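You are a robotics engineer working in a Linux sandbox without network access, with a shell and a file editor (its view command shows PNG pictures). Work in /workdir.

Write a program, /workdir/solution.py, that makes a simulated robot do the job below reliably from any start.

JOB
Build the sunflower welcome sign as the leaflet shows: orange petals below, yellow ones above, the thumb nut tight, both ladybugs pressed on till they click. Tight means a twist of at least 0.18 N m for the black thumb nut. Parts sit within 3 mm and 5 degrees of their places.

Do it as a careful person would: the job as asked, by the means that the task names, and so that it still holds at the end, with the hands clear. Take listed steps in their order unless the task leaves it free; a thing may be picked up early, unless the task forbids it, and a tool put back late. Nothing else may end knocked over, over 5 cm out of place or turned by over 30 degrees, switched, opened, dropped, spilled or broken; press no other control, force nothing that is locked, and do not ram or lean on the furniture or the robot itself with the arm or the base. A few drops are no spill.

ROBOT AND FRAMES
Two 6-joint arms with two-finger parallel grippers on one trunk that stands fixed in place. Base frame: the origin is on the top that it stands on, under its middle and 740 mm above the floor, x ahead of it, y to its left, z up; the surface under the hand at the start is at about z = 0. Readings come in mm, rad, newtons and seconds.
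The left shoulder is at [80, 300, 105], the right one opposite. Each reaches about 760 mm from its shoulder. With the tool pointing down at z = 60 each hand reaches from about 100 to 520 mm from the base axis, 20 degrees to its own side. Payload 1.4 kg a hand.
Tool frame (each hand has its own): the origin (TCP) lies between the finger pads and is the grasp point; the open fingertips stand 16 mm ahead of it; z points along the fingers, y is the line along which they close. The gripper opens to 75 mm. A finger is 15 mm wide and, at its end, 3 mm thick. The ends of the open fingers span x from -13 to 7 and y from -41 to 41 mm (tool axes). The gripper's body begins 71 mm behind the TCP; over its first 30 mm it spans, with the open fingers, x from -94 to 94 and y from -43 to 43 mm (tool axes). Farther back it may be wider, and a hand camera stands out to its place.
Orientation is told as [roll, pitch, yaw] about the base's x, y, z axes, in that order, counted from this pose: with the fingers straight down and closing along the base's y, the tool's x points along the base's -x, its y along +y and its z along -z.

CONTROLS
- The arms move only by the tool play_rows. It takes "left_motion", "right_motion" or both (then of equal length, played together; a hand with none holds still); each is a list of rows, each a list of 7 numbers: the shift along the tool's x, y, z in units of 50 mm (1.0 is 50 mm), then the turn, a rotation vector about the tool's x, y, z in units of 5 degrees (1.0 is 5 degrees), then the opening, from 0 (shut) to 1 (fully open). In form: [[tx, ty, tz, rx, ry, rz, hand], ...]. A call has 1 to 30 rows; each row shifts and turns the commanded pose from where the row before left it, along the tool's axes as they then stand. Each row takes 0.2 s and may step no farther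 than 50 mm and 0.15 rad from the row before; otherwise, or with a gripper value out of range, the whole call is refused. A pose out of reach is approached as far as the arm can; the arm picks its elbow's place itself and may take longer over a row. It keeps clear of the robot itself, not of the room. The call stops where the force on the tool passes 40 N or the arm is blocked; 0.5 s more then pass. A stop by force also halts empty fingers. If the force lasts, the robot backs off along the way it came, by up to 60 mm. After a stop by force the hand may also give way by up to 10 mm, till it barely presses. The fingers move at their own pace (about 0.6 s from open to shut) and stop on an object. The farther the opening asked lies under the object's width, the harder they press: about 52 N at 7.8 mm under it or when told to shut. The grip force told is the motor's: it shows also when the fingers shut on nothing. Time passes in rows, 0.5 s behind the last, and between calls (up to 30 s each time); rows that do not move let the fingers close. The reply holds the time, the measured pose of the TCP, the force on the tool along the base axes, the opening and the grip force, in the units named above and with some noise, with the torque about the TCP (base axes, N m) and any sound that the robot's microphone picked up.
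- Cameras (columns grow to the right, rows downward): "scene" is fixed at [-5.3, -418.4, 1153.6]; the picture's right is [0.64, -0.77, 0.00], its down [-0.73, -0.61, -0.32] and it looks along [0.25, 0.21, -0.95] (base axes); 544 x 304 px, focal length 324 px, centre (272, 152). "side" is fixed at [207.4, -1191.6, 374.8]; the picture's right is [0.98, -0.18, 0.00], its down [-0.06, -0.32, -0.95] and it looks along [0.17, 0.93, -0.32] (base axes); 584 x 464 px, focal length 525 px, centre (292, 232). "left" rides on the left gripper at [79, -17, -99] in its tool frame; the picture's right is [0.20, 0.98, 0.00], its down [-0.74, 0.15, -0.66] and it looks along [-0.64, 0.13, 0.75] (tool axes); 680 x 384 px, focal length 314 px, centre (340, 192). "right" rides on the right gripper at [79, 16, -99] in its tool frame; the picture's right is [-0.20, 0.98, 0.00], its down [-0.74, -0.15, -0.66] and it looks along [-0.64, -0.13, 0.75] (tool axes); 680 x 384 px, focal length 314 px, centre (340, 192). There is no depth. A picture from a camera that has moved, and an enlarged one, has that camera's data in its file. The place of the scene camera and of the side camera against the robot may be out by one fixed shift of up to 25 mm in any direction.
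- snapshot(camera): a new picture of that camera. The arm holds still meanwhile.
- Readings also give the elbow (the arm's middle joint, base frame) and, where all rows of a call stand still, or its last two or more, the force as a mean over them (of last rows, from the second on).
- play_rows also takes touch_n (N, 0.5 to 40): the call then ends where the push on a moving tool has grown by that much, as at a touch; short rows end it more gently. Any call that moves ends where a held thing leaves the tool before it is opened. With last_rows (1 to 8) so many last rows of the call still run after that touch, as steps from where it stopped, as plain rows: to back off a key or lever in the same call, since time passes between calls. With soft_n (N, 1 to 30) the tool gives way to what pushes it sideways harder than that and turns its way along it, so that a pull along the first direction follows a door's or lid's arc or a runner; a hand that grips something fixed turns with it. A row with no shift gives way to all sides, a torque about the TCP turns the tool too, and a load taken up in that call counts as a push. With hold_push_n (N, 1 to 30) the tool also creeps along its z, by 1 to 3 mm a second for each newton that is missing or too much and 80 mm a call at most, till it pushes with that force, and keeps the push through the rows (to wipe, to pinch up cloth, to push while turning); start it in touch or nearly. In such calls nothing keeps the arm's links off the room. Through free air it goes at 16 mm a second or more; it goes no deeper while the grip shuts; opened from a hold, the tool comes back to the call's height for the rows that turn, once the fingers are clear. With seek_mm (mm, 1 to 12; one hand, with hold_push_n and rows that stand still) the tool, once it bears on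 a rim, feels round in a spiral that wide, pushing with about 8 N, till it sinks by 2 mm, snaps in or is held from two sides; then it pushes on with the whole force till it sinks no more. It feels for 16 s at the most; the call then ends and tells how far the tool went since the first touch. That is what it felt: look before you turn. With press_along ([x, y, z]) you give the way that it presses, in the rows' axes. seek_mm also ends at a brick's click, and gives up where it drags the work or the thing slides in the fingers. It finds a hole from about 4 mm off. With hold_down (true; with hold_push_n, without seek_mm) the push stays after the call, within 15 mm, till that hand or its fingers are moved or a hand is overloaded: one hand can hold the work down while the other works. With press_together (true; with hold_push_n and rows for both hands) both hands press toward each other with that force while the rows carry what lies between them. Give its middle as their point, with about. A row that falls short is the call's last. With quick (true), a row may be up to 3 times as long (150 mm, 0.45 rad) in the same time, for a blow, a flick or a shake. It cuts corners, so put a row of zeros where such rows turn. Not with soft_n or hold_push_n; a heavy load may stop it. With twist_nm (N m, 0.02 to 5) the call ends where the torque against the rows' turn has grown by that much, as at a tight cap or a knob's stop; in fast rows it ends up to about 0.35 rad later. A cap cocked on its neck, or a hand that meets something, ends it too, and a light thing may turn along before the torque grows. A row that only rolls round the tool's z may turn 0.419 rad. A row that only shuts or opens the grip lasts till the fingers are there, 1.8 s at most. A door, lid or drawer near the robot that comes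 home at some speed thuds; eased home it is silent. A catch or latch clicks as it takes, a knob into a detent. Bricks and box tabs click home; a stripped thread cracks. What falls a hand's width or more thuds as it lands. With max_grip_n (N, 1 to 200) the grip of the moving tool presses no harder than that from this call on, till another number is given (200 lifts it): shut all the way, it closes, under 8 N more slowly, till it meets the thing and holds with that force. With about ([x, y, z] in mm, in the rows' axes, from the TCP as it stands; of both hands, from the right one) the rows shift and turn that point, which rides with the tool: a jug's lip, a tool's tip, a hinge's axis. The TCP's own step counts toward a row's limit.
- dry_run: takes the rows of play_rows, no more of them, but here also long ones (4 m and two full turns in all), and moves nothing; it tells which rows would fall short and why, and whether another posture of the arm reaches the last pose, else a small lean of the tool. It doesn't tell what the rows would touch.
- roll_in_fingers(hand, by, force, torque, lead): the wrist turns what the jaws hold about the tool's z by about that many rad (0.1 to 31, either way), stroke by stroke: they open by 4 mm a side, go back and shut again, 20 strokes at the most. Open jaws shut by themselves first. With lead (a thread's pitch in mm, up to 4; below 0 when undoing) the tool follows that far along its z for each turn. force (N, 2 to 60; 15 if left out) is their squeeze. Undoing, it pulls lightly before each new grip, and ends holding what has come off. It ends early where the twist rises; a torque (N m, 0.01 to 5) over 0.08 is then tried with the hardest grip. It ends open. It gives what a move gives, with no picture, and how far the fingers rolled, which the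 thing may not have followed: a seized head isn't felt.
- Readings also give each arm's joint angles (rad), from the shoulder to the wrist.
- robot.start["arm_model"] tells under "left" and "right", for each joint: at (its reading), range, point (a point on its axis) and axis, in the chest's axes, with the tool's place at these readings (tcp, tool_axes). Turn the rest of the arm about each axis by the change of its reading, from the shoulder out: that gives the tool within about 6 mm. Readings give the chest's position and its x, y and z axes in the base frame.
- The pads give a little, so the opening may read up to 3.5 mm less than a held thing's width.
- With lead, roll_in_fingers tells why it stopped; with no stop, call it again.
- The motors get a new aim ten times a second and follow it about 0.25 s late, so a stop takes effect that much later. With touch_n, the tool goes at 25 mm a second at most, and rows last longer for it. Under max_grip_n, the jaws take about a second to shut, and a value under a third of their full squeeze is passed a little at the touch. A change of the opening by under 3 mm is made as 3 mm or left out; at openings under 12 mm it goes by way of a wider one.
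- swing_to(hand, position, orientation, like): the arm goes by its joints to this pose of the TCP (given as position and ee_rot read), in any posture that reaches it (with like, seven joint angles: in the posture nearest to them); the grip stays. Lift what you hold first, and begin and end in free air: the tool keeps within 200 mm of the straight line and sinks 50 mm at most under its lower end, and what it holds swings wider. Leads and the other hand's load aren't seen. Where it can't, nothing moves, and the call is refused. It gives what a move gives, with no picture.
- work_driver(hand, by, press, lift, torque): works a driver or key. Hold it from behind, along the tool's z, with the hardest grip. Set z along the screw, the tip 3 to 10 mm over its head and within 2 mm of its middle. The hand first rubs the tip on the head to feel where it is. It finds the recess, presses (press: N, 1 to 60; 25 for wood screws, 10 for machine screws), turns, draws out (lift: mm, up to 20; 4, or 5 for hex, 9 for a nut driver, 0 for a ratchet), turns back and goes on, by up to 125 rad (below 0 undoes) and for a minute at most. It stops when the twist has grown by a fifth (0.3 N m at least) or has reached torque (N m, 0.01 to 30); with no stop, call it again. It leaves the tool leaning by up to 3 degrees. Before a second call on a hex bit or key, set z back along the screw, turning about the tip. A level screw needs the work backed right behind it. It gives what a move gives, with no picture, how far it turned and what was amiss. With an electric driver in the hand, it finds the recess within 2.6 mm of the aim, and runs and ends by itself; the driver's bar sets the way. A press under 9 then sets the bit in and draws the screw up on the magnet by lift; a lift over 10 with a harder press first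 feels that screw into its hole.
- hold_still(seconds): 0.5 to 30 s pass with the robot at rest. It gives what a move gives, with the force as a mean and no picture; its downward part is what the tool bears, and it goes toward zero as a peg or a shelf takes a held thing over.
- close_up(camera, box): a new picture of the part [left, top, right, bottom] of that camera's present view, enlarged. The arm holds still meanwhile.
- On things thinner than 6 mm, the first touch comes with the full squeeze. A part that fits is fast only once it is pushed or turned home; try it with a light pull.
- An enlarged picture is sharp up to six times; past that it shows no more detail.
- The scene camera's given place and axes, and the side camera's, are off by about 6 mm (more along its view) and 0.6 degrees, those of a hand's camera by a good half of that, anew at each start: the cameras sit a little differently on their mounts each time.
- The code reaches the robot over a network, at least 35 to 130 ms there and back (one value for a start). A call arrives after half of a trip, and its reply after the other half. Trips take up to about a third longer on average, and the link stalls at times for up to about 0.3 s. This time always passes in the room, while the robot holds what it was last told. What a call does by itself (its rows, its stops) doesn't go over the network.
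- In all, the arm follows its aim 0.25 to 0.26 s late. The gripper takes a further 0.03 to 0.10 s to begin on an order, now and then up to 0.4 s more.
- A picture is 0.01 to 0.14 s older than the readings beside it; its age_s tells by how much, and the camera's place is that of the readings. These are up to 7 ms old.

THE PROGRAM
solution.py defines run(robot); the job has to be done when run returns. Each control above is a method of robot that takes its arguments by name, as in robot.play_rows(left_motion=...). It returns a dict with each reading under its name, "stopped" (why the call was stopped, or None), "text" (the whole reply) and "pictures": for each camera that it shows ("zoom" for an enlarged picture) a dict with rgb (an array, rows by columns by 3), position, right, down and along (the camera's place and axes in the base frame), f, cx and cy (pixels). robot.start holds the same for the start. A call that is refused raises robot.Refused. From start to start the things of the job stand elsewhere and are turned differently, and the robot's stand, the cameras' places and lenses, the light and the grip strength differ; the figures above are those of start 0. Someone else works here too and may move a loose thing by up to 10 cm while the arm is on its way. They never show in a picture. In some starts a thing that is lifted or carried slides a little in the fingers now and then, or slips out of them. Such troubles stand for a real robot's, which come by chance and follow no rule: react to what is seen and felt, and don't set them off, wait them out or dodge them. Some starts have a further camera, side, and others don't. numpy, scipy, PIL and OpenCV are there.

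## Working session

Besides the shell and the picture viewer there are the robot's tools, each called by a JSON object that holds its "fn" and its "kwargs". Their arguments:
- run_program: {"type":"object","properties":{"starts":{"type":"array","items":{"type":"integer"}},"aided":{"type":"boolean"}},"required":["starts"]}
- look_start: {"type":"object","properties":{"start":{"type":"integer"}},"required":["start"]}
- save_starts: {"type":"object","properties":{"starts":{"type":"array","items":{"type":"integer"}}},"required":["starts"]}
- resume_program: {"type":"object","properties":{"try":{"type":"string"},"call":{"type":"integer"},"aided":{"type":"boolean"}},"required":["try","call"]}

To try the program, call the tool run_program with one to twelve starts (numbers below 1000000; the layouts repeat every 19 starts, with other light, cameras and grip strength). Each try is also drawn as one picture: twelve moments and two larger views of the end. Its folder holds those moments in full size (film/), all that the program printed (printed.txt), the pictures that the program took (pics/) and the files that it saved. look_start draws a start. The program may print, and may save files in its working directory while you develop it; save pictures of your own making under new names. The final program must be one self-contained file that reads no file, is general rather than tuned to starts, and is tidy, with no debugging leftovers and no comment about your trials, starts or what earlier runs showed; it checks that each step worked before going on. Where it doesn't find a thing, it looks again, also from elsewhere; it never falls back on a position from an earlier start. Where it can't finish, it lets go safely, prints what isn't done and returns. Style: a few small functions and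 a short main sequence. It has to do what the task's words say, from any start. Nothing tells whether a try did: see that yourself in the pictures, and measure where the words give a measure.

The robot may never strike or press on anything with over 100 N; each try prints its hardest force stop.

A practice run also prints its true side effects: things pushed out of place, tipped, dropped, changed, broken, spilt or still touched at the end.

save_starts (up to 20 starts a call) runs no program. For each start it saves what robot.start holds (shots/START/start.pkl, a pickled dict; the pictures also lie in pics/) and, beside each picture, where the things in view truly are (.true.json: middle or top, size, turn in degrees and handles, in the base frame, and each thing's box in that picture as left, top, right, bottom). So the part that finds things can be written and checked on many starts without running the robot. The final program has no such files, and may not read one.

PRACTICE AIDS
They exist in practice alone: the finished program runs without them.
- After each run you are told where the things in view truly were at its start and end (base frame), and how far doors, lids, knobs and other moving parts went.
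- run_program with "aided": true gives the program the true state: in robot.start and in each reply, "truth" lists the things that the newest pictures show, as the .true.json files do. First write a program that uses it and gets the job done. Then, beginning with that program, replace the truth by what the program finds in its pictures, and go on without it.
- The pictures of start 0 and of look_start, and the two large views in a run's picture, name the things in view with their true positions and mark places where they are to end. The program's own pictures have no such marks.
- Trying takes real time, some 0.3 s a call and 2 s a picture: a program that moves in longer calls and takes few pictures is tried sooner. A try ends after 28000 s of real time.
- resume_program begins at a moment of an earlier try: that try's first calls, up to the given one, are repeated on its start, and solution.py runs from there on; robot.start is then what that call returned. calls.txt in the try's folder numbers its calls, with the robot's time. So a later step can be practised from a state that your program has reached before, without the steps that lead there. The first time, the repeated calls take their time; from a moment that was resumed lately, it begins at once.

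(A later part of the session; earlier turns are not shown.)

```bash
cd /workdir; cat src/d_bench.py
```

```text
# ---------------------------------------------------------------- what is on the table

SEATED = (0.3, 0.3, 0.15, 0.003, 0.003, 0.015)      # spreads: a part on its pegs,
SCREWED = (0.01, 0.01, 1, 1e-4, 1e-4, 1e-4)         # the nut along its thread,
DOUBTFUL = (3, 3, 3, 0.08, 0.08, 0.1)               # a part that may have missed them,
HELD = (3, 1, 1.5, 0.02, 0.05, 0.05)                # a part in the fingers,
PINCHED = (3, 3, 0.2, 0.01, 0.01, 0)                # a small one there, whose distance hardly shows,
RESTING = (0.4, 0.4, 0.03, 2e-4, 2e-4, 0.002)       # the board since the last picture,
CALIBRATED = (1, 1, 1, 0.003, 0.003, 0.003)         # a hand against its calibration,
BIAS = np.array([0.025] * 6 + [1] * 3 + [0.005] * 3 + [0.015] * 2)     # an arm that is not calibrated yet
SPOTS = CELLS[5::10, 5::10].reshape(-1, 3)
BOARD_TOP = np.column_stack(grid(np.linspace(-170, 170, 18), np.linspace(-108, 108, 12), [16.5]))
TABLE = Thing(None, pose())


class Bench:
    """The two arms and what is known of the things around them."""

    def __init__(self, robot):
        self.robot = robot
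        self.arms = [Arm(robot, 'right'), Arm(robot, 'left')]
        self.fixed = [Thing(TRUNK, pose())]
        self.board, self.board_lost = None, True
        self.placed, self.loose = [], []            # the parts on their pegs, and those flat on the table
        self.strays, self.lost = [], None           # a part that is neither, and one that has to be sought
        self.glimpses = []                          # colours on the table that no flat part explains
        self.shunned = []                           # where something unknown was felt on the table
        self.extent = np.array([arm.base[:2, 3] for arm in self.arms])
        self.unseen = np.ones(len(SPOTS))           # how much each spot is worth a look
        self.doubt = np.diag(np.r_[BIAS, BIAS, 0, 0, 0] ** 2)   # of both biases and the board's x, y and turn
        self.scene_error, self.dice, self.setbacks = pose(), np.random.default_rng(0), 0

    def sign(self):
        return [self.board] + self.placed if self.board else []

    def seated(self, kind):
        return [part for part in self.placed if part.kind is kind]

    def things(self):
        return self.fixed + self.sign() + self.loose + self.strays

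    def on_table(self, points):
        """Whether the points lie among the arms' bases and all that has been seen on the table."""
        sides = ConvexHull(self.extent).equations
        return (points[:, :2] @ sides[:, :2].T + sides[:, 2] < 0).all(1)

    def route(self, arm, goal):
        """A free path to the posture, no higher than it has to be, and with the arm drawn in only
        where it has to be; None if there is none."""
        ends, tall = np.array([arm.command, goal]), self.things() + [Thing(CLUTTER, pose())]
        least, tools, paths = min(arm.room(ends, arm.width, self.things()).min(), 15), arm.tool(ends), []
        for folds, rise in zip(*grid((0, 2), (0, 20, 40, 65, 95, 130))):
            above, ok = arm.solve(pose(z=rise) @ tools, ends)
            above = np.where(ok[:, None], above, ends - np.outer(rise / arm.radius(tools), np.eye(6)[1]))
            folded = np.where([0, 1, 1, 1, 0, 0], arm.parked(0), above)
            across = [above[0], *folded[:folds], above[1]] if rise else [ends[0], *folded[:folds], goal]
            if len(arm.line(across)) <= 2 or arm.room(arm.line(across, 4), arm.width, tall).min() > 18:
                path = arm.line([ends[0], *across, goal])
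                paths.append((arm.room(path, arm.width, self.things()).min(), path))
                if paths[-1][0] > least - 3:
                    break
        room, path = max(paths, key=lambda choice: choice[0], default=(-np.inf, None))
        return path if room > min(least - 3, 3) else None

    def go(self, arm, goal, then=None):
        """Moves the arm to a posture, unless that or the one to follow cannot be reached."""
        for other in self.arms:
            if other is not arm:
                self.park(other)
        arm.anchor()
        path = self.route(arm, goal - arm.sag)
        if path is None or not arm.allowed(path if then is None else np.vstack([path, then])):
            return False
        arm.play(path)
        return True

    def park(self, arm, bearing=1.1):
        """Swings the arm out to its own side."""
        if np.abs(arm.command - arm.parked(bearing)).max() > 0.1:
            path = self.route(arm, arm.parked(bearing))
            if path is None:
                raise Setback(f'the {arm.side} arm has no free way')
            arm.play(path)

    def overlook(self, arms, points, worth=1):
        """Moves one of the arms to a fresh place from which it sees many of the points; gives that arm."""
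        choices = []
        for arm in arms:
            gain = np.concatenate([(arm.sees(q, points) * worth).sum(1) for q in np.array_split(arm.lookouts, 20)])
            gain = gain * arm.fresh * (1 - 0.1 * np.abs(arm.lookouts - arm.q).max(1))
            choices += [(gain[k], arm, k) for k in np.argsort(-gain)[:60]]
        for _, arm, k in sorted(choices, key=lambda choice: -choice[0]):
            q, arm.fresh[k] = arm.lookouts[k], 0.2
            if arm.room(q, arm.width, self.things()) > 25 and self.go(arm, q):
                arm.fresh = np.minimum(arm.fresh, 0.2 + norm((arm.lookouts - q) * [0.4, 1, 1, 1, 2, 0.6], axis=1))
                return arm
        raise Setback('there is no place to look from')

    def look(self, arm):
        """Takes a picture, corrects the poses of the hand and of all things that it shows, and gives it."""
        view, gripper = arm.view(), arm.gripper()
        view.blockers = [gripper] + self.fixed + [other.body() for other in self.arms if other is not arm]
        held = [arm.held] if arm.held else []
        known, effect = self.sign() + self.strays + held, self.effect(arm)
        before, shared = [thing.T for thing in known], effect @ self.doubt @ effect.T
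        slacks = [Slack(gripper.T, CALIBRATED, [view, gripper] + held), slack_of(self.board, RESTING, self.placed)]
        slacks += [slack_of(thing, spread, thing.riders) for things, spread in (
            (self.placed, SEATED), (self.seated(NUT), SCREWED), (self.strays, DOUBTFUL),
            (held, PINCHED if held and arm.held.kind in SMALL else HELD)) for thing in things]
        fit([view], known, [], slacks, (45, 30, 20, 12, 6) if shared.max() > 40 else (12, 6), shared)
        shown = view.open_cells(known)
        found = find_parts(view, shown, known, self.loose)
        slacks += [slack_of(thing, FLAT) for thing in found]
        left = fit([view], known + found, [], slacks, (8, 4, 2, 2), shared)
        if self.board.edges < 100 or self.board.support > 0.5:
            self.learn(effect, shared + block_diag(*[slack.covariance for slack in slacks[:2]]),
                       np.r_[slacks[0].used, slacks[1].used], left[:12, :12])
        else:
            for thing, T in zip(self.sign(), before):
                thing.T = T
        arm.error = gripper.T @ inv(arm.tool(arm.q))
        if held:
            arm.grip = inv(gripper.T) @ arm.held.T
        self.remember(view, found, shown)
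        if self.board.support < 0.4 and (colour_votes(view, 'blue', known, carry(self.board.T, BOARD_TOP)) < 0).sum() > 12:
            self.board_lost = True
            raise Setback('the board is not where it was')
        return view

    def effect(self, arm):
        """How the slacks of the hand and the board follow from the values that are in doubt."""
        effect, first = np.zeros((12, 31)), 14 * self.arms.index(arm)
        effect[:6, first:first + 14] = twist(inv(arm.tool(arm.q)) @ arm.tool(arm.q, 1e-4 * np.eye(14))).T / 1e-4
        effect[[6, 7, 11], [28, 29, 30]] = 1
        return effect

    def learn(self, effect, expected, used, left):
        """Carries what a picture told about the two slacks over to the arms' calibration."""
        self.unsettle(RESTING[0], RESTING[5])
        gain = self.doubt @ effect.T @ inv(expected)
        self.doubt += np.diag(np.r_[BIAS, BIAS, 0, 0, 0] / 60) ** 2 - gain @ (expected - left) @ gain.T
        for arm, change in zip(self.arms, (gain @ used)[:28].reshape(2, 14)):
            arm.bias += change

    def unsettle(self, shift, turn):
        """Notes that the board may have moved by about so much."""
        self.doubt[28:, 28:] += np.diag([shift, shift, turn]) ** 2

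    def remember(self, view, found, shown):
        """Adds the things found to the loose ones, and drops those that are plainly gone from the shown cells."""
        def gone(thing):
            top = carry(thing.T, footprint(thing.kind) + [0, 0, 6])
            return any(apart(thing.T, other.T)[0] < 22 for other in sure) or share_shown(thing, shown) > 0.8 and (
                colour_votes(view, thing.kind.colour, self.sign() + self.strays + sure, top) > 0).mean() < 0.3

        sure = [thing for thing in found if thing.support > 0.55]
        self.glimpses += [thing for thing in found if thing not in sure]
        self.loose = sure + [thing for thing in self.loose if not gone(thing)]
        self.extent = np.vstack([self.extent] + [thing.T[:2, 3] for thing in sure + self.sign()[:1] + self.fixed])
        self.unseen[cv2.erode(shown.view(np.uint8), np.ones((15, 15)))[5::10, 5::10].ravel() > 0] = 0

    def survey(self, bearing):
        """Maps the table with the scene camera, the arms swung out to that bearing."""
        for arm in self.arms:
            self.park(arm, bearing)
        picture = sharp_scene(self.robot)
        view = View(picture, self.scene_error @ nominal_camera(picture), table_colour(picture['rgb']))
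        view.blockers = [arm.body() for arm in self.arms]
        if self.board_lost:
            self.find_board(view)
        aim = Slack(self.board.T, (20, 20, 20, 0.01, 0.01, 0.03), [view])
        fit([view], self.sign(), self.strays, [aim], (24, 12, 6, 3, 2))
        if self.board.support < 0.5:
            self.board_lost = True
            raise Setback('the board is not where it was')
        self.scene_error, leaflet = view.T @ inv(nominal_camera(picture)), find_leaflet(view)
        if leaflet is not None:
            self.fixed[1:] = [Thing(LEAFLET, leaflet)]
        known = self.fixed + self.sign() + self.strays
        shown = view.open_cells(known)
        found = find_parts(view, shown, known, self.loose)
        fit([view], found, known, [slack_of(thing, FLAT) for thing in found] or [aim], (2, 2))
        self.remember(view, found, shown)

    def find_board(self, view):
        """Finds the board wherever it lies, either way round, and moves the sign there."""
        shown = view.open_cells([])
        for colour in {part.kind.colour for part in self.placed}:
            shown &= view.sample(view.mask(colour), view.project(CELLS)) == 0
        rough = find(view, BOARD, shown, least=0.2)
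        if not rough:
            raise Setback('the board is not in sight')
        turns = rough[0].T @ pose(rz=[0, pi])
        if self.placed:
            turns = turns[[apart(turns, self.board.T)[1].argmin()]]
        board = best_fit([view], BOARD, turns, [], (20, 20, 15, 0.01, 0.01, 0.1), (30, 15, 8, 4, 2))
        self.board, (x, y, *_, turn) = self.board or board, twist(board.T)
        motion = pose(x, y, rz=turn) @ inv(self.board.T)
        for thing in self.sign():
            thing.T = motion @ thing.T
        self.doubt = block_diag(self.doubt[:28, :28], np.diag([18, 18, 0.03]) ** 2)

    def calibrate(self, arm, views):
        """Measures the board from several places, and with it the errors of the arm's readings."""
        marks = np.vstack([BOARD.solids[0].corners[::8]] + [solid.centre for solid in BOARD.solids[1:]])
        for _ in range(3 * views):
            self.overlook([arm], carry(self.board.T, marks))
            with suppress(Setback):
                self.look(arm)
            views -= self.board.support > 0.5
            if not views:
                return
        raise Setback(f'the {arm.side} camera does not get the board measured')

    def take_bearings(self):
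        """Finds the board afresh; the first time, it also calibrates the arms and maps all the table."""
        fresh = [arm for arm in self.arms if not arm.calibrated]
        for arm in fresh:
            for bearing in (1.1, 0.6, 1.5):
                if not arm.find_fingers():
                    self.park(arm, bearing)
                else:
                    break
        self.survey(1.1 + 0.4 * (self.setbacks % 3 == 2))
        for arm in fresh or self.arms[:1]:
            self.calibrate(arm, 1 if arm.calibrated else 4)
            arm.calibrated = True
        self.board_lost = False
        if fresh:
            self.survey(0.1)

    def hunt(self, part, rounds=2):
        """Looks from several places for a part that lies anyhow, about where it was last known to be."""
        self.strays, views, guess = [], [], part
        for spread in (60, 35)[:rounds]:
            marks = np.column_stack(grid([-spread, 0, spread], [-spread, 0, spread], [20])) + np.r_[guess.T[:2, 3], 0]
            views += [self.look(self.overlook(self.arms, marks)) for _ in range(3)]
            doubles = [thing for thing in self.loose if thing.kind is part.kind and apart(thing.T, part.T)[0] < 30]
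            guess = find_stray(views, part, [thing for thing in self.things() if thing not in doubles], self.dice)
            if guess.support > 0.55 and guess.edges > 5 * part.kind.solids[0].radius:
                part.T, part.support = guess.T, guess.support
                if part.T[2, 3] > 4 or part.T[2, 2] < 0.995:
                    self.loose, self.strays = [thing for thing in self.loose if thing not in doubles], [part]
                elif not doubles:
                    self.loose.append(part)
                return
            if guess.support < 0.25:
                return

    def search(self, kind):
        """Looks for a part of the kind: with the scene camera, then with the hands' cameras,
        and last wherever it may lie on top of something."""
        def found():
            return any(thing.kind is kind for thing in self.loose + self.strays)

        self.loose, self.strays, self.glimpses = [thing for thing in self.loose if thing.kind is not kind], [], []
        for bearing in (0.1, 1.1, 1.9):
            if not found():
                self.survey(bearing)
        for _ in range(6):
            if not found():
                worth = (self.unseen + 0.02) * self.on_table(SPOTS)
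                arm = self.overlook(self.arms, SPOTS, worth * (clearance(SPOTS + [0, 0, 4], self.things(), 20) > 5))
                self.unseen[arm.sees(arm.q, SPOTS)] *= 0.3
                self.look(arm)
        hints = sorted((thing for thing in self.glimpses if thing.kind is kind), key=lambda thing: -thing.support)
        for part in hints[:2] + [Thing(kind, self.board.T @ pose(x, 0, 100)) for x in (-80, 80)]:
            if not found():
                self.hunt(part, rounds=1 + (self.setbacks > 0))
        if not found():
            raise Setback(f'no {kind.name} is in sight')
```

```bash
cd /workdir; cat src/e_job.py src/g_run.py
```

```text
# ---------------------------------------------------------------- choosing a way

# The leaflet's steps: the parts, what carries them, and their places on that.
STEPS = [(ORANGE, BOARD, FLOWER @ SIXTHS @ pose(69.85, 0, 16)),
         (STAR, BOARD, [POST @ pose(z=27)]),
         (YELLOW, STAR, SIXTHS @ pose(65.1, 0, 5.9)),
         (DISC, BOARD, [FLOWER @ pose(z=44)]),
         (NUT, BOARD, [FLOWER @ pose(z=72.5)]),
         (LEAF, BOARD, [at @ pose(0.2, 0, 16) for at in TALL_PEGS]),
         (BUG, BOARD, [pose(*at[:2, 3], 27.5) for at in TALL_PEGS])]
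Take = namedtuple('Take', 'cost arm part grip opening')     # with opening 0 it is a tug
TIP = DOWN @ pose(-1.5, 0, -15.6)   # the tool, its fingertips at the origin
SPARE = 11                          # how much wider than a part the fingers open
NUT_OPENING = 58                    # how wide they open to go back round the nut
CHEAP = 3.5                         # no detour over the table costs less
TUG = 90                            # how far a part out of reach is drawn nearer at a time,
HOVER = 22                          # and how high the fingertips stand before that


class Place(namedtuple('Place', 'carrier offset')):
    """A part's pose on something that carries it."""

    @property
    def T(self):
        return self.carrier.T @ self.offset


def open_places(bench, kind, carried_by, offsets):
    """The places of a step that are still empty, in all the turns that the part allows."""
    carrier = next(thing for thing in bench.sign() if thing.kind is carried_by)
    taken = [part.T for part in bench.seated(kind)]
    turns = symmetries(kind)[::6 if len(kind.turns) == 1 else 1]
    return [Place(carrier, offset @ turn) for offset in offsets for turn in turns
            if all(apart(carrier.T @ offset, T)[0] > 20 for T in taken)]


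def grasp(kind, heading, tilt, along=0, up=0, lean=0):
    """The tool's pose, in a part's frame, with its fingertips at the sides of the part."""
    _, x, z = kind.grip
    middle = pose(x + along, 0, z + up + 4.5 * np.abs(np.sin(tilt)), rz=heading)
    return middle @ pose(x=4 * np.sin(tilt), rx=lean) @ pose(ry=-tilt) @ TIP


def grasps(kind):
    """The grasps that hold a part squarely."""
    headings = [0, pi] if kind in BLADES else np.arange(12) * pi / 6
    return grasp(kind, *grid(headings, [-0.4, -0.28, -0.15, 0, 0.2, 0.4, 0.55, 0.68]))


def rough_grasps(kind, opening, dice):
    """Many grasps that are good enough to fetch a part from far or from an awkward place, and their flaws."""
    heading, tilt, along, up, lean = dice.uniform((-1, -0.45, -1, 0, -1), (1, 0.8, 1, 1, 1), (4000, 5)).T
    if kind in BLADES:
        askew, along = heading * (opening - kind.grip[0] - 6) / 30, along * 18
        heading = askew + pi * (np.arange(len(heading)) % 2)
    else:
        askew, along, heading = 0, along * 2, heading * pi
    lean = lean * 5 / opening
    flaw = (3 + 8 * np.abs(tilt)) * np.abs(askew) + np.abs(along) / 10 + up + 6 * np.abs(lean)
    return grasp(kind, heading, tilt, along, 5 * up, lean), flaw


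def rate(bench, arm, tools, opening, rise=None):
    """What it costs to bring the tool to each pose, along its axis or from so high above;
    inf where that cannot be done. After setbacks the costs are jumbled, so that other ways get tried."""
    cost = np.full(tools.shape[:-2], np.inf)
    fine = arm.radius(tools @ pose(z=-186)) < 610
    ends = [pose(z=4) @ tools[fine], tools[fine] @ BACK if rise is None else pose(z=rise) @ tools[fine]]
    q, ok = arm.solve(np.array(ends))
    ok &= q[..., 2] > arm.limits[0, 2] + (0.28 if rise else 0)
    refusals = np.abs(q[0, :, None] - np.reshape(arm.refused, (-1, 6)))[..., :5].max(2)
    fine[fine] = ok = ok.all(0) & (np.abs(q[0] - q[1]).max(1) < 0.8) & (refusals > 0.1).all(1)
    if fine.any():
        q, tools, shyness = q[:, ok], tools[fine], 8 * (0.35 - refusals[ok]).clip(0).sum(1)
        room = arm.room(np.linspace(*q, 3), opening, bench.things(), load=False).min(0)
        margin = np.minimum(q - arm.limits[0], arm.limits[1] - q).min((0, 2))
        radius = arm.radius(tools @ pose(z=-100))
        cost[fine] = np.where(room < 2.5, np.inf, 8 * (1 + tools[:, 2, 2]) + 0.3 * (5.5 - room).clip(0)
                              + 5 * (0.3 - margin).clip(0) + 8 * (0.85 - q[0, :, 2]).clip(0)
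                              + (200 - radius).clip(0) / 20 + radius / 1000 + shyness)
    return cost + bench.dice.uniform(0, np.clip(bench.setbacks - 1, 0, 1.5), cost.shape)


def seat_costs(bench, arm, kind, places, grips):
    """What it costs to seat a part in each of the places, held in each of the grips."""
    goals = np.array([place.T for place in places])
    return (4 if kind in SMALL else 2) * rate(bench, arm, goals[:, None] @ grips, kind.grip[0] + 6, kind.entry + 16)


def table_costs(bench, arm, kind, spots):
    """What it costs to take or leave a part at each of the spots, in each of its grasps."""
    return rate(bench, arm, spots[:, None] @ grasps(kind), kind.grip[0] + SPARE)


def free_of(things, kind, poses):
    """How far a part at each of the poses would stay from the things, up to 20 mm."""
    return clearance(carry(poses, footprint(kind) + [0, 0, 4]), things, 20).min(-1)


def free_spots(bench, kind):
    """Many free poses for a part on the table."""
    x, y, turn = bench.dice.uniform((100, -700, -pi), (560, 400, pi), (4000, 3)).T
    poses = pose(x, y, rz=turn)
    poses = poses[bench.on_table(poses[:, :3, 3])]
    return poses[free_of(bench.things() + bench.shunned, kind, poses) > 14]


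def some_of(spots):
    """Those of the spots that lie between the arms, and a few of the others."""
    central = np.argsort(np.abs(spots[:, 1, 3]))[:70]
    return spots[np.union1d(central, np.arange(len(spots))[:50])]


def onward(tables, rest):
    """What it costs to bring a part on from each spot, from its table costs and the arms' rest."""
    return 2 + np.min([(tables[arm] + rest[arm]).min(1) for arm in tables], 0)


def prospects(bench, kind, places, detours):
    """For each arm and each grasp, the rest of the cost of seating a part so held."""
    rest = {arm: seat_costs(bench, arm, kind, places, grasps(kind)).min(0) for arm in bench.arms}
    if detours:
        spots = some_of(free_spots(bench, kind))
        tables = {arm: table_costs(bench, arm, kind, spots) for arm in bench.arms}
        for _ in range(detours):
            further = onward(tables, rest)[:, None]
            rest = {arm: np.minimum(rest[arm], (tables[arm] + further).min(0, initial=np.inf)) for arm in rest}
    return rest


def best_take(bench, parts, grips, opening, rest):
    takes = [(rate(bench, arm, part.T @ grips, opening) + rest[arm], arm, part) for arm in bench.arms for part in parts]
    costs, arm, part = min(takes, key=lambda take: take[0].min())
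    return Take(costs.min(), arm, part, grips[costs.argmin()], opening)


def pull(tool, share=1):
    """The motion of a tug, or of a share of it: over the table, back along the fingers."""
    return pose(*np.multiply.outer(-tool[:2, 2], share) * TUG / norm(tool[:2, 2]))


def best_tug(bench, arm, part):
    """The best way to lay the shut fingers flat on a part, so as to draw it nearer to the arm."""
    low, high = (25 - 0.8 * part.kind.solids[0].radius, -0.7, 0.4, 1.3), (28, 0.7, 1.05, 1.85)
    out, heading, tilt, roll = bench.dice.uniform(low, high, (3000, 4)).T
    tips = pose(*part.T[:2, 3], rz=arm.bearing(part.T) + heading) @ pose(out, 0, HOVER, ry=-tilt)
    tools = tips @ pose(rz=roll * (-1) ** np.arange(len(roll))) @ TIP @ pose(x=5)
    costs = rate(bench, arm, tools, 0) + (28 - out) / 8
    others, takes = [thing for thing in bench.things() if thing is not part], []
    for k in np.argsort(costs)[:min(80, np.isfinite(costs).sum())]:
        way = pull(tools[k], np.linspace(0, 1, 7))
        q, ok = arm.solve(pose(z=5 - HOVER) @ way @ tools[k])
        if ok.all() and arm.room(q, 0, others).min() > 0:
            cost = costs[k] + (10 - free_of(others, part.kind, way[1:] @ part.T).min()).clip(0)
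            takes.append(Take(cost, arm, part, inv(part.T) @ tools[k], 0))
    return min(takes, key=lambda take: take.cost, default=Take(np.inf, arm, part, None, 0))


def choose_take(bench, kind, places):
    """The best way to pick up a part of the kind, a stray one first; None if there is none."""
    parts, width = bench.strays or [part for part in bench.loose if part.kind is kind], kind.grip[0]
    if not parts:
        return None
    for detours, enough in ((0, CHEAP), (2, np.inf)):
        take = best_take(bench, parts, grasps(kind), width + SPARE, prospects(bench, kind, places, detours))
        if take.cost < enough:
            return take
    takes = []
    for opening in (width + SPARE, min(width + 29, 74)):
        grips, flaw = rough_grasps(kind, opening, bench.dice)
        takes.append(best_take(bench, parts, grips, opening, dict.fromkeys(bench.arms, flaw + (opening - width) / 20)))
    dislike = 20 if bench.strays else -10 if bench.setbacks % 3 == 2 else 5.5
    takes += [best_tug(bench, arm, part) for arm in bench.arms for part in parts]
    take = min(takes, key=lambda take: take.cost + dislike * (take.opening == 0))
    return take if take.cost < np.inf else None


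def choose_place(bench, arm, places):
    """Where the held part is to go: one of the places, or a spot on the table from which it gets there."""
    kind, grip = arm.held.kind, inv(arm.grip)
    costs = seat_costs(bench, arm, kind, places, grip[None])[:, 0] if places else np.zeros(0)
    if arm.held.support < 0.55 or arm.held.tries >= 2:
        costs += np.inf
    if costs.min(initial=np.inf) < CHEAP - 1:
        return places[costs.argmin()]
    spots = free_spots(bench, kind)
    for drop in (0, 8, 16):
        fit_for = rate(bench, arm, pose(z=drop) @ spots @ grip, arm.width + SPARE) < np.inf
        if fit_for.any():
            spots = some_of(spots[fit_for])
            detour = rate(bench, arm, pose(z=drop) @ spots @ grip, arm.width + SPARE)
            if places:
                tables = {other: table_costs(bench, other, kind, spots) for other in bench.arms}
                detour += np.minimum(onward(tables, prospects(bench, kind, places, 1)), 20 + arm.radius(spots) / 50)
            places = places + [Place(TABLE, pose(z=drop) @ spot) for spot in spots]
            costs = np.r_[costs, detour]
            break
    if costs.min(initial=np.inf) == np.inf:
        raise Setback(f'there is no place for the {kind.name}')
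    return places[costs.argmin()]
def clear_hands(bench):
    """Lays down whatever is still held, and parks both arms."""
    for arm in bench.arms:
        if arm.held:
            put_down(bench, arm, choose_place(bench, arm, []).T)
    for arm in bench.arms:
        bench.park(arm)
    return True


def tasks():
    """The name and the work of each task, in the leaflet's order."""
    for step in STEPS:
        kind, _, offsets = step
        for count in range(1, len(offsets) + 1):
            yield f'{kind.name} {count}', partial(add_part, step=step, count=count)
        if kind is NUT:
            yield 'screwing the nut down', partial(turn_nut, span=3.6, squeeze=15, torque=0.12)
            yield 'tightening the nut', partial(turn_nut, span=0.45, squeeze=200, torque=0.25)


def run(robot):
    bench, left = Bench(robot), dict(tasks())
    for name, task in tasks():
        if not persist(bench, task):
            break
        del left[name]
    if not persist(bench, clear_hands, patience=4):
        left['clearing the hands'] = None
    print('Not done: ' + ', '.join(left) if left else 'The sign is built.')
```

```bash
cd /workdir; cat src/f_do.py; cat src/dbg.py src/e_full.py
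```

```text
# ---------------------------------------------------------------- handling the parts

def reach(bench, arm, before, tool):
    """Brings the tool to the pose before, if it can go on from there to the other."""
    if apart(before, arm.tool(arm.q))[0] > 100:
        arm.error = pose()
    (first, second), ok = arm.solve(np.array([before, tool]), margin=0.04)
    if not ok.all():
        raise Setback('the pose is out of reach')
    if not bench.go(arm, first, second):
        arm.refused.append(second)
        raise Setback('the robot is in its own way')


def approach(bench, take):
    """Brings the hand before the part; gives the part as it is seen from there."""
    arm, kind, before = take.arm, take.part.kind, take.part.T
    tool = before @ take.grip
    arm.set_opening(take.opening)
    reach(bench, arm, tool @ BACK, pose(z=4) @ tool)
    arm.settle(tool @ BACK)
    bench.look(arm)
    if take.opening and take.part in bench.loose:       # only a tug may go by an earlier picture
        bench.loose.remove(take.part)
    for part in bench.strays or bench.loose:
        shift, turn = apart(before, part.T @ symmetries(kind))
        if part.kind is kind and part.support > 0.5 and shift.min() < 15 and turn.min() < 0.2:
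            part.T = part.T @ symmetries(kind)[turn.argmin()]
            return part
    bench.lost = take.part
    raise Setback(f'the {kind.name} is not where it was')


def pick(bench, take):
    """Takes a part and lifts it."""
    arm, part = take.arm, approach(bench, take)
    tool = part.T @ take.grip
    above = pose(z=4) @ tool @ pose(z=-11)
    if arm.room(arm.straight(pose(z=4) @ tool, 10), take.opening, bench.things()).min() < 0:
        raise Setback(f'something lies in the way to the {part.kind.name}')
    arm.settle(above, within=2.5)
    if (np.abs(twist(inv(above) @ arm.tool(arm.q))[:3]) > (9, (take.opening - part.kind.grip[0]) / 3, 9)).any():
        arm.refused.append(arm.solve(tool)[0])
        raise Setback(f'the hand does not get right above the {part.kind.name}')
    arm.glide(pose(z=2) @ tool, fade=FADE[3:])
    arm.settle(tool, 3, FADE[3:])
    arm.grip = inv(arm.tool(arm.q)) @ part.T
    arm.grip[1, 3] = inv(take.grip)[1, 3]
    (bench.strays or bench.loose).remove(part)
    arm.set_opening(0, max_grip_n=200)
    if not 0.65 * part.kind.grip[0] < arm.width < take.opening - 5:
        bench.lost = part
        raise Setback(f'the fingers did not get the {part.kind.name}')
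    arm.held, part.tries, part.clicked = part, 0, False
    arm.lift()


def tug(bench, take):
    """Draws a part over the table towards the arm, with the shut fingers laid on it."""
    arm, part = take.arm, approach(bench, take)
    tool = part.T @ take.grip
    arm.settle(tool, within=3)
    arm.glide(pose(z=3 - HOVER) @ tool)
    arm.play(arm.straight(pose(z=-5 - HOVER) @ pull(tool) @ tool, 5) - arm.sag)
    part.T, bench.strays = pull(tool) @ part.T, []
    arm.glide(pose(z=10) @ pull(tool) @ tool)
    arm.set_opening(75)
    arm.settle(pull(tool) @ tool @ BACK)
    bench.look(arm)


def let_go(arm):
    """Opens the fingers a little and draws them off."""
    arm.held = None
    arm.set_opening(arm.width + 9)
    arm.glide(arm.tool(arm.q) @ BACK, 8, FADE[-3:])


def look_at_load(bench, arm):
    """Measures the part in the fingers, also if it has turned or slid there; tells whether it shows."""
    part, grip = arm.held, arm.grip
    view = bench.look(arm)
    if part.support < 0.7:
        tool = arm.tool(arm.q)
        slide, pitch, turn = grid([-10, 0, 10], [0] if part.kind in SMALL else [-0.25, 0, 0.25],
                                  np.linspace(-0.7, 0.7, 5) if part.kind in BLADES else [0])
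        trials = [part.T, *(tool @ pose(ry=pitch) @ grip @ pose(x=slide, rz=turn))]
        guess = best_fit([view], part.kind, trials, bench.things(), 2 * np.array(HELD), (16, 8, 4, 2))
        if guess.support > max(0.55, part.support + 0.12 * (part.kind in SMALL)):
            part.support, arm.grip = guess.support, inv(tool) @ guess.T
        elif part.support <= 0.55:
            arm.grip = grip
        part.T = tool @ arm.grip
    return part.support > 0.55


def put_down(bench, arm, goal):
    """Lays the held part on the table."""
    part = arm.held
    reach(bench, arm, goal @ inv(arm.grip) @ BACK, pose(z=4) @ goal @ inv(arm.grip))
    arm.settle(goal @ inv(arm.grip) @ BACK)
    look_at_load(bench, arm)
    if free_of(bench.things(), part.kind, goal) < 4:
        raise Setback('something lies where the part was to go')
    arm.glide(pose(z=-1) @ goal @ inv(arm.grip))
    if part.T[2, 3] > goal[2, 3] + 7:
        bench.shunned.append(Thing(part.kind, goal))
        arm.lift()
        raise Setback('the part does not get down to the table')
    part.T = pose(z=-goal[2, 3]) @ goal
    bench.loose.append(part)
    let_go(arm)


def line_up(bench, arm, place):
    """Brings the held part right above its pegs."""
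    part, entry = arm.held, arm.held.kind.entry
    for attempt, height in enumerate([entry + 15] + [entry + 4] * 3):
        arm.settle(place.T @ pose(z=height) @ inv(arm.grip))
        if not look_at_load(bench, arm):
            raise Setback(f'the {part.kind.name} does not show in the fingers')
        if bench.board.support < 0.5:
            bench.board_lost = True
            raise Setback('the board does not show')
        x, y, _, rx, ry, _ = twist(inv(place.T) @ part.T)
        if attempt and np.hypot(x, y) < 1.2 and np.hypot(rx, ry) < 0.02:
            return
    if apart(place.T @ pose(z=height), part.T)[0] > 4:
        arm.refused.append(arm.solve(place.T @ inv(arm.grip))[0])
        raise Setback(f'the {part.kind.name} does not get right above its place')


def sink(arm, goal):
    """Lowers the held part till it meets something; gives its height over the goal."""
    level = height = (inv(goal) @ arm.held.T)[2, 3]
    while level > -2 and height < level + 3.5:
        level = max(level - 9, -2)
        arm.glide(goal @ pose(z=level) @ inv(arm.grip), 2.5, FADE[-4:])
        height = (inv(goal) @ arm.held.T)[2, 3]
    return height


def lower(arm, goal):
    """Lowers the held part over its pegs. Where it meets their tips, it is lifted and tried
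    a little aside, along a spiral. Tells whether it is down."""
    entry = height = arm.held.kind.entry
    for k in range(12):
        aim = goal @ pose(rz=2.4 * k) @ pose(0.8 * np.sqrt(k), rz=0.015 * np.sin(1.7 * k) - 2.4 * k)
        if k:
            arm.settle(aim @ pose(z=min(height, entry + 2) + 3) @ inv(arm.grip))
        height = sink(arm, aim)
        if height < min(3.5, entry - 4.2):
            return True
    return False


def press_on(arm):
    """Presses the held ladybug on till it clicks."""
    for force in (20, 30):
        if not arm.held.clicked:
            arm.press(force)
    if not arm.held.clicked:
        raise Setback('the ladybug does not click')


def misfit(part, place):
    """About how far the rim of a part lies from where it should."""
    step = twist(inv(place.T) @ part.T)
    return norm(step[:3]) + part.kind.solids[0].radius * norm(step[3:5] if len(part.kind.turns) == 1 else step[3:])


def admit(bench, places):
    """Counts the stray part to the sign if it sits in one of the places; tells whether it does."""
    for part in bench.strays:
        place = min(places, key=partial(misfit, part))
        if part.support > 0.55 and misfit(part, place) < 5.5 and (part.clicked or part.kind is not BUG):
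            part.T, bench.strays = place.T, []
            bench.placed.append(part)
            place.carrier.riders.append(part)
            return True
    return False


def seat(bench, arm, place):
    """Puts the held part over its pegs, and checks that it sits there."""
    part = arm.held
    reach(bench, arm, place.T @ pose(z=part.kind.entry + 18) @ inv(arm.grip), place.T @ inv(arm.grip))
    part.goal, part.tries = place.T, part.tries + 1
    line_up(bench, arm, place)
    if not lower(arm, place.T):
        bench.unsettle(2, 0.01)
        raise Setback(f'the {part.kind.name} does not go down')
    if part.kind is BUG:
        press_on(arm)
    part.T, bench.strays, bench.lost = place.T, [part], part
    let_go(arm)
    bench.look(arm)
    if not admit(bench, [place]):
        raise Setback(f'the {part.kind.name} may not sit right')
    bench.lost = None


def add_part(bench, step, count):
    """Makes the next move towards so many parts of a step on the sign; tells whether they are there."""
    kind, places = step[0], open_places(bench, *step)
    holder = next((arm for arm in bench.arms if arm.held), None)
    if holder:
        look_at_load(bench, holder)
        place = choose_place(bench, holder, places)
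        if place.carrier is TABLE:
            put_down(bench, holder, place.T)
        else:
            seat(bench, holder, place)
    elif not admit(bench, places):
        take = choose_take(bench, kind, places)
        if take:
            (pick if take.opening else tug)(bench, take)
        else:
            bench.search(kind)
    return len(bench.seated(kind)) >= count


def stroke(bench, arm, span):
    """Postures in which the open hand turns clockwise round the nut, by the span or as far as it can."""
    axis = bench.board.T @ FLOWER @ pose(z=69)
    turns = arm.bearing(axis) + np.linspace(span, -span, 31) / 2
    q, ok = arm.solve(pose(*axis[:3, 3], rz=turns) @ TIP, margin=0.1)
    ok &= arm.room(q, NUT_OPENING, bench.things()) > 1
    runs = np.split(np.arange(len(ok)), np.flatnonzero(np.diff(ok)) + 1)
    return q[max(runs, key=lambda run: ok[run].sum())] if ok.any() else q[:0]


def turn_nut(bench, span, squeeze, torque):
    """Gives the nut one stroke; tells whether it is down on the disc and took the torque (N m)."""
    arm = max(bench.arms, key=lambda arm: len(stroke(bench, arm, span)))
    arm.set_opening(NUT_OPENING)
    for height in (4, 0):
        path = stroke(bench, arm, span)
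        if len(path) < 8:
            raise Setback('there is no room to turn the nut')
        start = arm.tool(path[0])
        if height:
            reach(bench, arm, pose(z=15) @ start, start)
        arm.settle(pose(z=height) @ start)
        if height:
            bench.look(arm)
    arm.set_opening(0, max_grip_n=squeeze)
    if abs(arm.width - NUT.grip[0]) > 5:
        raise Setback('the fingers did not get the nut')
    stopped = arm.drive(path, twist_nm=torque)
    if not stopped:
        arm.anchor()
    arm.set_opening(NUT_OPENING)
    return stopped and bench.seated(NUT)[0].T[2, 3] < 70.5


def recover(bench):
    """Frees the hands from the work, and finds again whatever is in doubt."""
    for arm in bench.arms:
        if arm.held and (arm.width < 10 or arm.held.clicked and arm.held.kind is BUG):
            bench.lost, arm.held = arm.held, None
        if not arm.held and not arm.opening:
            arm.set_opening(max(arm.width + 9, 15))
        if bench.setbacks and arm.room(arm.q, arm.width, bench.things()) < 8:
            arm.lift(30)
    if bench.board_lost:
        bench.take_bearings()
    if bench.lost:
        bench.hunt(bench.lost)
        bench.lost = None


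def persist(bench, task, patience=40):
    """Works at a task till it tells that it is done, or the patience ends; tells which."""
    bench.setbacks = 0
    for _ in range(patience):
        try:
            recover(bench)
            if task(bench):
                return True
        except (Setback, bench.robot.Refused) as setback:
            print('Trying again:', setback)
            bench.setbacks += 1
    return False


# ---- development only
import time, pickle, builtins
np.set_printoptions(precision=2, suppress=True, linewidth=200)
_n = [0]; _B = [None]; CAP = [3800]
_log = open('log.txt', 'w')
def print(*a):
    builtins.print(*a, file=_log, flush=True)
def now(): return max(a.reply['time'] for a in _B[0].arms) if _B[0] else 0
def draw(view, things, scene, name):
    im = view.rgb[..., ::-1].astype(np.uint8).copy()
    for t in things:
        o = outline(view, t, scene + view.blockers)
        for p in o[1]: cv2.circle(im, tuple(int(x) for x in p + .5), 0, (255, 255, 0) if t.support > .55 else (255, 0, 255), -1)
    cv2.imwrite(name, im[::-1, ::-1])
def tw(T): return (twist(T) * [1, 1, 1, 57.3, 57.3, 57.3]).round(1)
def xyt(T): return np.r_[T[:3, 3], 57.3 * np.arccos(np.clip(T[2, 2], -1, 1)), 57.3 * np.arctan2(T[1, 0], T[0, 0])].round()
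_fit = fit
def fit(views, things, known, slacks, reaches, shared=0):
    r = _fit(views, things, known, slacks, reaches, shared)
    if tuple(reaches[-2:]) == (2, 2) or tuple(reaches[-2:]) == (3, 2):
        _n[0] += 1
        draw(views[0], things, things + known, f'f{_n[0]:03d}.jpg')
        print(f'   fit{_n[0]}', *[(s.used * [1, 1, 1, 57.3, 57.3, 57.3]).round(1) for s in slacks[:2]], ' '.join(f'{t.kind.name[:2]}{t.support:.2f}/{t.edges:.0f}' for t in things if t.edges))
    return r
def wrap(owner, name, before=None, after=None):
    get, put = (owner.__getitem__, owner.__setitem__) if isinstance(owner, dict) else (partial(getattr, owner), partial(setattr, owner))
    f = get(name)
    def g(*a, **k):
        if before: before(*a, **k)
        r = f(*a, **k)
        if after: after(r, *a, **k)
        return r
    put(name, g)
G = globals()
wrap(G, 'pick', lambda b, t: print(f'{t.part.kind.name} {t.arm.side} cost {t.cost:.1f}', xyt(t.part.T), 'r', int(t.arm.radius(t.part.T)), 'grip', xyt(t.grip @ inv(TIP)), 'open', t.opening, 't', now()),
     lambda r, b, t: print('    width', t.arm.width, 'grip', xyt(inv(t.arm.grip) @ inv(TIP))))
wrap(G, 'seat', lambda b, a, p: print('  seat', xyt(p.T), 'grip', xyt(inv(a.grip) @ inv(TIP)), round(a.held.support, 2), 't', now()))
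wrap(G, 'put_down', lambda b, a, T: print('  ferry', xyt(T), 'grip', xyt(inv(a.grip) @ inv(TIP)), round(a.held.support, 2), 't', now()))
wrap(G, 'line_up', None, lambda r, b, a, p: print('    lined', tw(inv(p.T) @ a.held.T), round(a.held.support, 2), (a.sag * 1000).round()))
wrap(G, 'lower', None, lambda r, a, T: print('    down', r, tw(inv(T) @ a.held.T), a.reply[a.side + '_force']))
wrap(G, 'sink', None, lambda r, a, T: print('      sink', tw(inv(T) @ a.held.T), a.reply[a.side + '_force'], now()))
wrap(G, 'tug', lambda b, t: print(f'TUG {t.part.kind.name} {t.arm.side} cost {t.cost:.1f}', xyt(t.part.T), 't', now()))
wrap(Arm, 'drive', None, lambda r, a, p, **k: print('    stroke', r, len(p), k, 'J6', p[0, 5].round(2), a.q[5].round(2), 'T', a.reply[a.side + '_ft_torque'], 'nut', tw(inv(_B[0].board.T @ FLOWER) @ _B[0].seated(NUT)[0].T)[:3], round(_B[0].seated(NUT)[0].support, 2), xyt(_B[0].board.T), now()))
wrap(G, 'admit', lambda b, P: [print('    sits', round(min(misfit(p, q) for q in P), 1), tw(inv(min(P, key=partial(misfit, p)).T) @ p.T), round(p.support, 2), int(p.edges)) for p in b.strays])
wrap(Arm, 'press', None, lambda r, a, f, **k: print('    PRESS', f, a.held.clicked, now()))
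wrap(Bench, 'search', lambda b, k: print('  SEARCH', k.name, now()))
wrap(Bench, 'take_bearings', None, lambda r, b: print('  BEARINGS', [sum(t.kind is k for t in b.loose) for k in PARTS], xyt(b.board.T), [(a.bias[12:] * 1000).round() for a in b.arms], now()))
def _stray(r, views, part, known, dice):
    _n[0] += 1
    print(f'  HUNT{_n[0]}', part.kind.name, xyt(part.T), '->', xyt(r.T), round(r.support, 2), int(r.edges), now())
    for k, v in enumerate(views): draw(v, [r], [r] + known, f'f{_n[0]:03d}_{k}.jpg')
    _P(open(f'hunt{_n[0]}.pkl', 'wb')).dump(([(v.rgb.astype(np.uint8), v.T, v.f, v.middle, v.blockers) for v in views], part, known))
wrap(G, 'find_stray', None, _stray)
wrap(Arm, 'settle', None, lambda r, a, T, within=np.inf, fade=0: within < 99 and apart(T, a.tool(a.q))[0] > within and print('    UNSETTLED', (a.tool(a.q) - T)[:3, 3]))

class TimeUp(Exception): pass
class Counted:
    def __init__(self, robot, n=0): self._r, self._n = robot, n
    def __getattr__(self, name):
        value = getattr(self._r, name)
        if name in ('start', 'Refused'): return value
        def call(**kw):
            self._n += 1
            r = value(**kw)
            if name == 'dry_run' and 'short' in r['text'] and not QUIET: print('    DRY', r['text'][:200])
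            return r
        return call
QUIET = False
class _P(pickle.Pickler):
    def persistent_id(self, o):
        if isinstance(o, Counted): return 'ROBOT'
        if isinstance(o, type) and globals().get(o.__name__) is o: return o.__name__
        if isinstance(o, Kind) or o is TABLE:
            for k, v in globals().items():
                if v is o: return k
def checkpoint(bench):
    for arm in bench.arms:
        arm.reply = {k: v for k, v in arm.reply.items() if k != 'pictures'}
    sights = [arm.sight for arm in bench.arms]
    for v in sights: v.rgb = v.linear = v.unlike = None
    _P(open(f'ck{bench.robot._n}.pkl', 'wb')).dump((bench, bench.robot._scene))
    print('== checkpoint', bench.robot._n)
def _before_recover(bench):
    checkpoint(bench)
    if now() > CAP[0]: raise TimeUp()
wrap(G, 'recover', _before_recover)
def unpickle(path, counted=None):
    class U(pickle.Unpickler):
        def persistent_load(self, pid): return counted if pid == 'ROBOT' else globals()[pid]
    return U(open(path, 'rb')).load()
def restore(robot, path):
    counted = Counted(robot, int(path.split('ck')[-1][:-4]))
    bench, counted._scene = unpickle(path, counted)
    robot.start.setdefault('pictures', {})['scene'] = counted._scene
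    _B[0] = bench
    return bench
def begin(robot):
    if RESUME: return restore(robot, RESUME)
    counted = Counted(robot); counted._scene = robot.start['pictures']['scene']
    _B[0] = Bench(counted)
    return _B[0]

def snap(robot, arm, tag):
    ims = []
    for cam in ('scene', 'side', arm.side):
        try: ims.append(robot.snapshot(camera=cam)['pictures'][cam]['rgb'][..., ::-1])
        except Exception: pass
    h = max(i.shape[0] for i in ims)
    cv2.imwrite(f's{tag}.jpg', np.hstack([np.pad(i, ((0, h - len(i)), (0, 0), (0, 0))) for i in ims]))
def _after_read(r, self, reply):
    text = reply.get('text', '')
    if 'heard' in text: print('    HEARD', text.partition('heard')[2][:40].split('\n')[0], reply['time'])
    if (reply.get('stopped') and 'sank' not in reply['stopped']) or 'out of reach' in text:
        print('    STOP', reply['time'], reply['stopped'], 'tool', xyt(self.tool(self.q) @ inv(TIP)), 'q', self.q.round(2), 'F', reply[self.side + '_force'], text[text.find('out of reach'):][:200].replace('\n', ' | '))
        if 'force' in str(reply['stopped']) or 'blocked' in str(reply['stopped']): snap(self.robot, self, int(reply['time']))
wrap(Arm, 'read', None, _after_read)
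def do_step(bench, step):
    for count in range(1 + sum(p.kind is step[0] for p in bench.placed), len(step[2]) + 1):
        if not persist(bench, partial(add_part, step=step, count=count)):
            print('GAVE UP', step[0].name)
            return False
    return True
RESUME = None
_Bench = Bench
def run_full(robot):
    bench = begin(robot)
    todo = list(tasks())
    if RESUME:
        done = len(bench.placed) + 2 * any(p.kind is LEAF for p in bench.placed)
        todo = todo[done:]
    try:
        while todo and persist(bench, todo[0][1]):
            print('DONE', todo.pop(0)[0], now())
        print('CLEAR', persist(bench, clear_hands, patience=4))
    except TimeUp: print('TIME UP')
    checkpoint(bench)
    import resource
    builtins.print('left:', len(todo), [n for n, _ in todo[:1]], 'robot s', now(), 'cpu', round(time.process_time()), 'MB', resource.getrusage(0).ru_maxrss // 1024)
run = run_full
```

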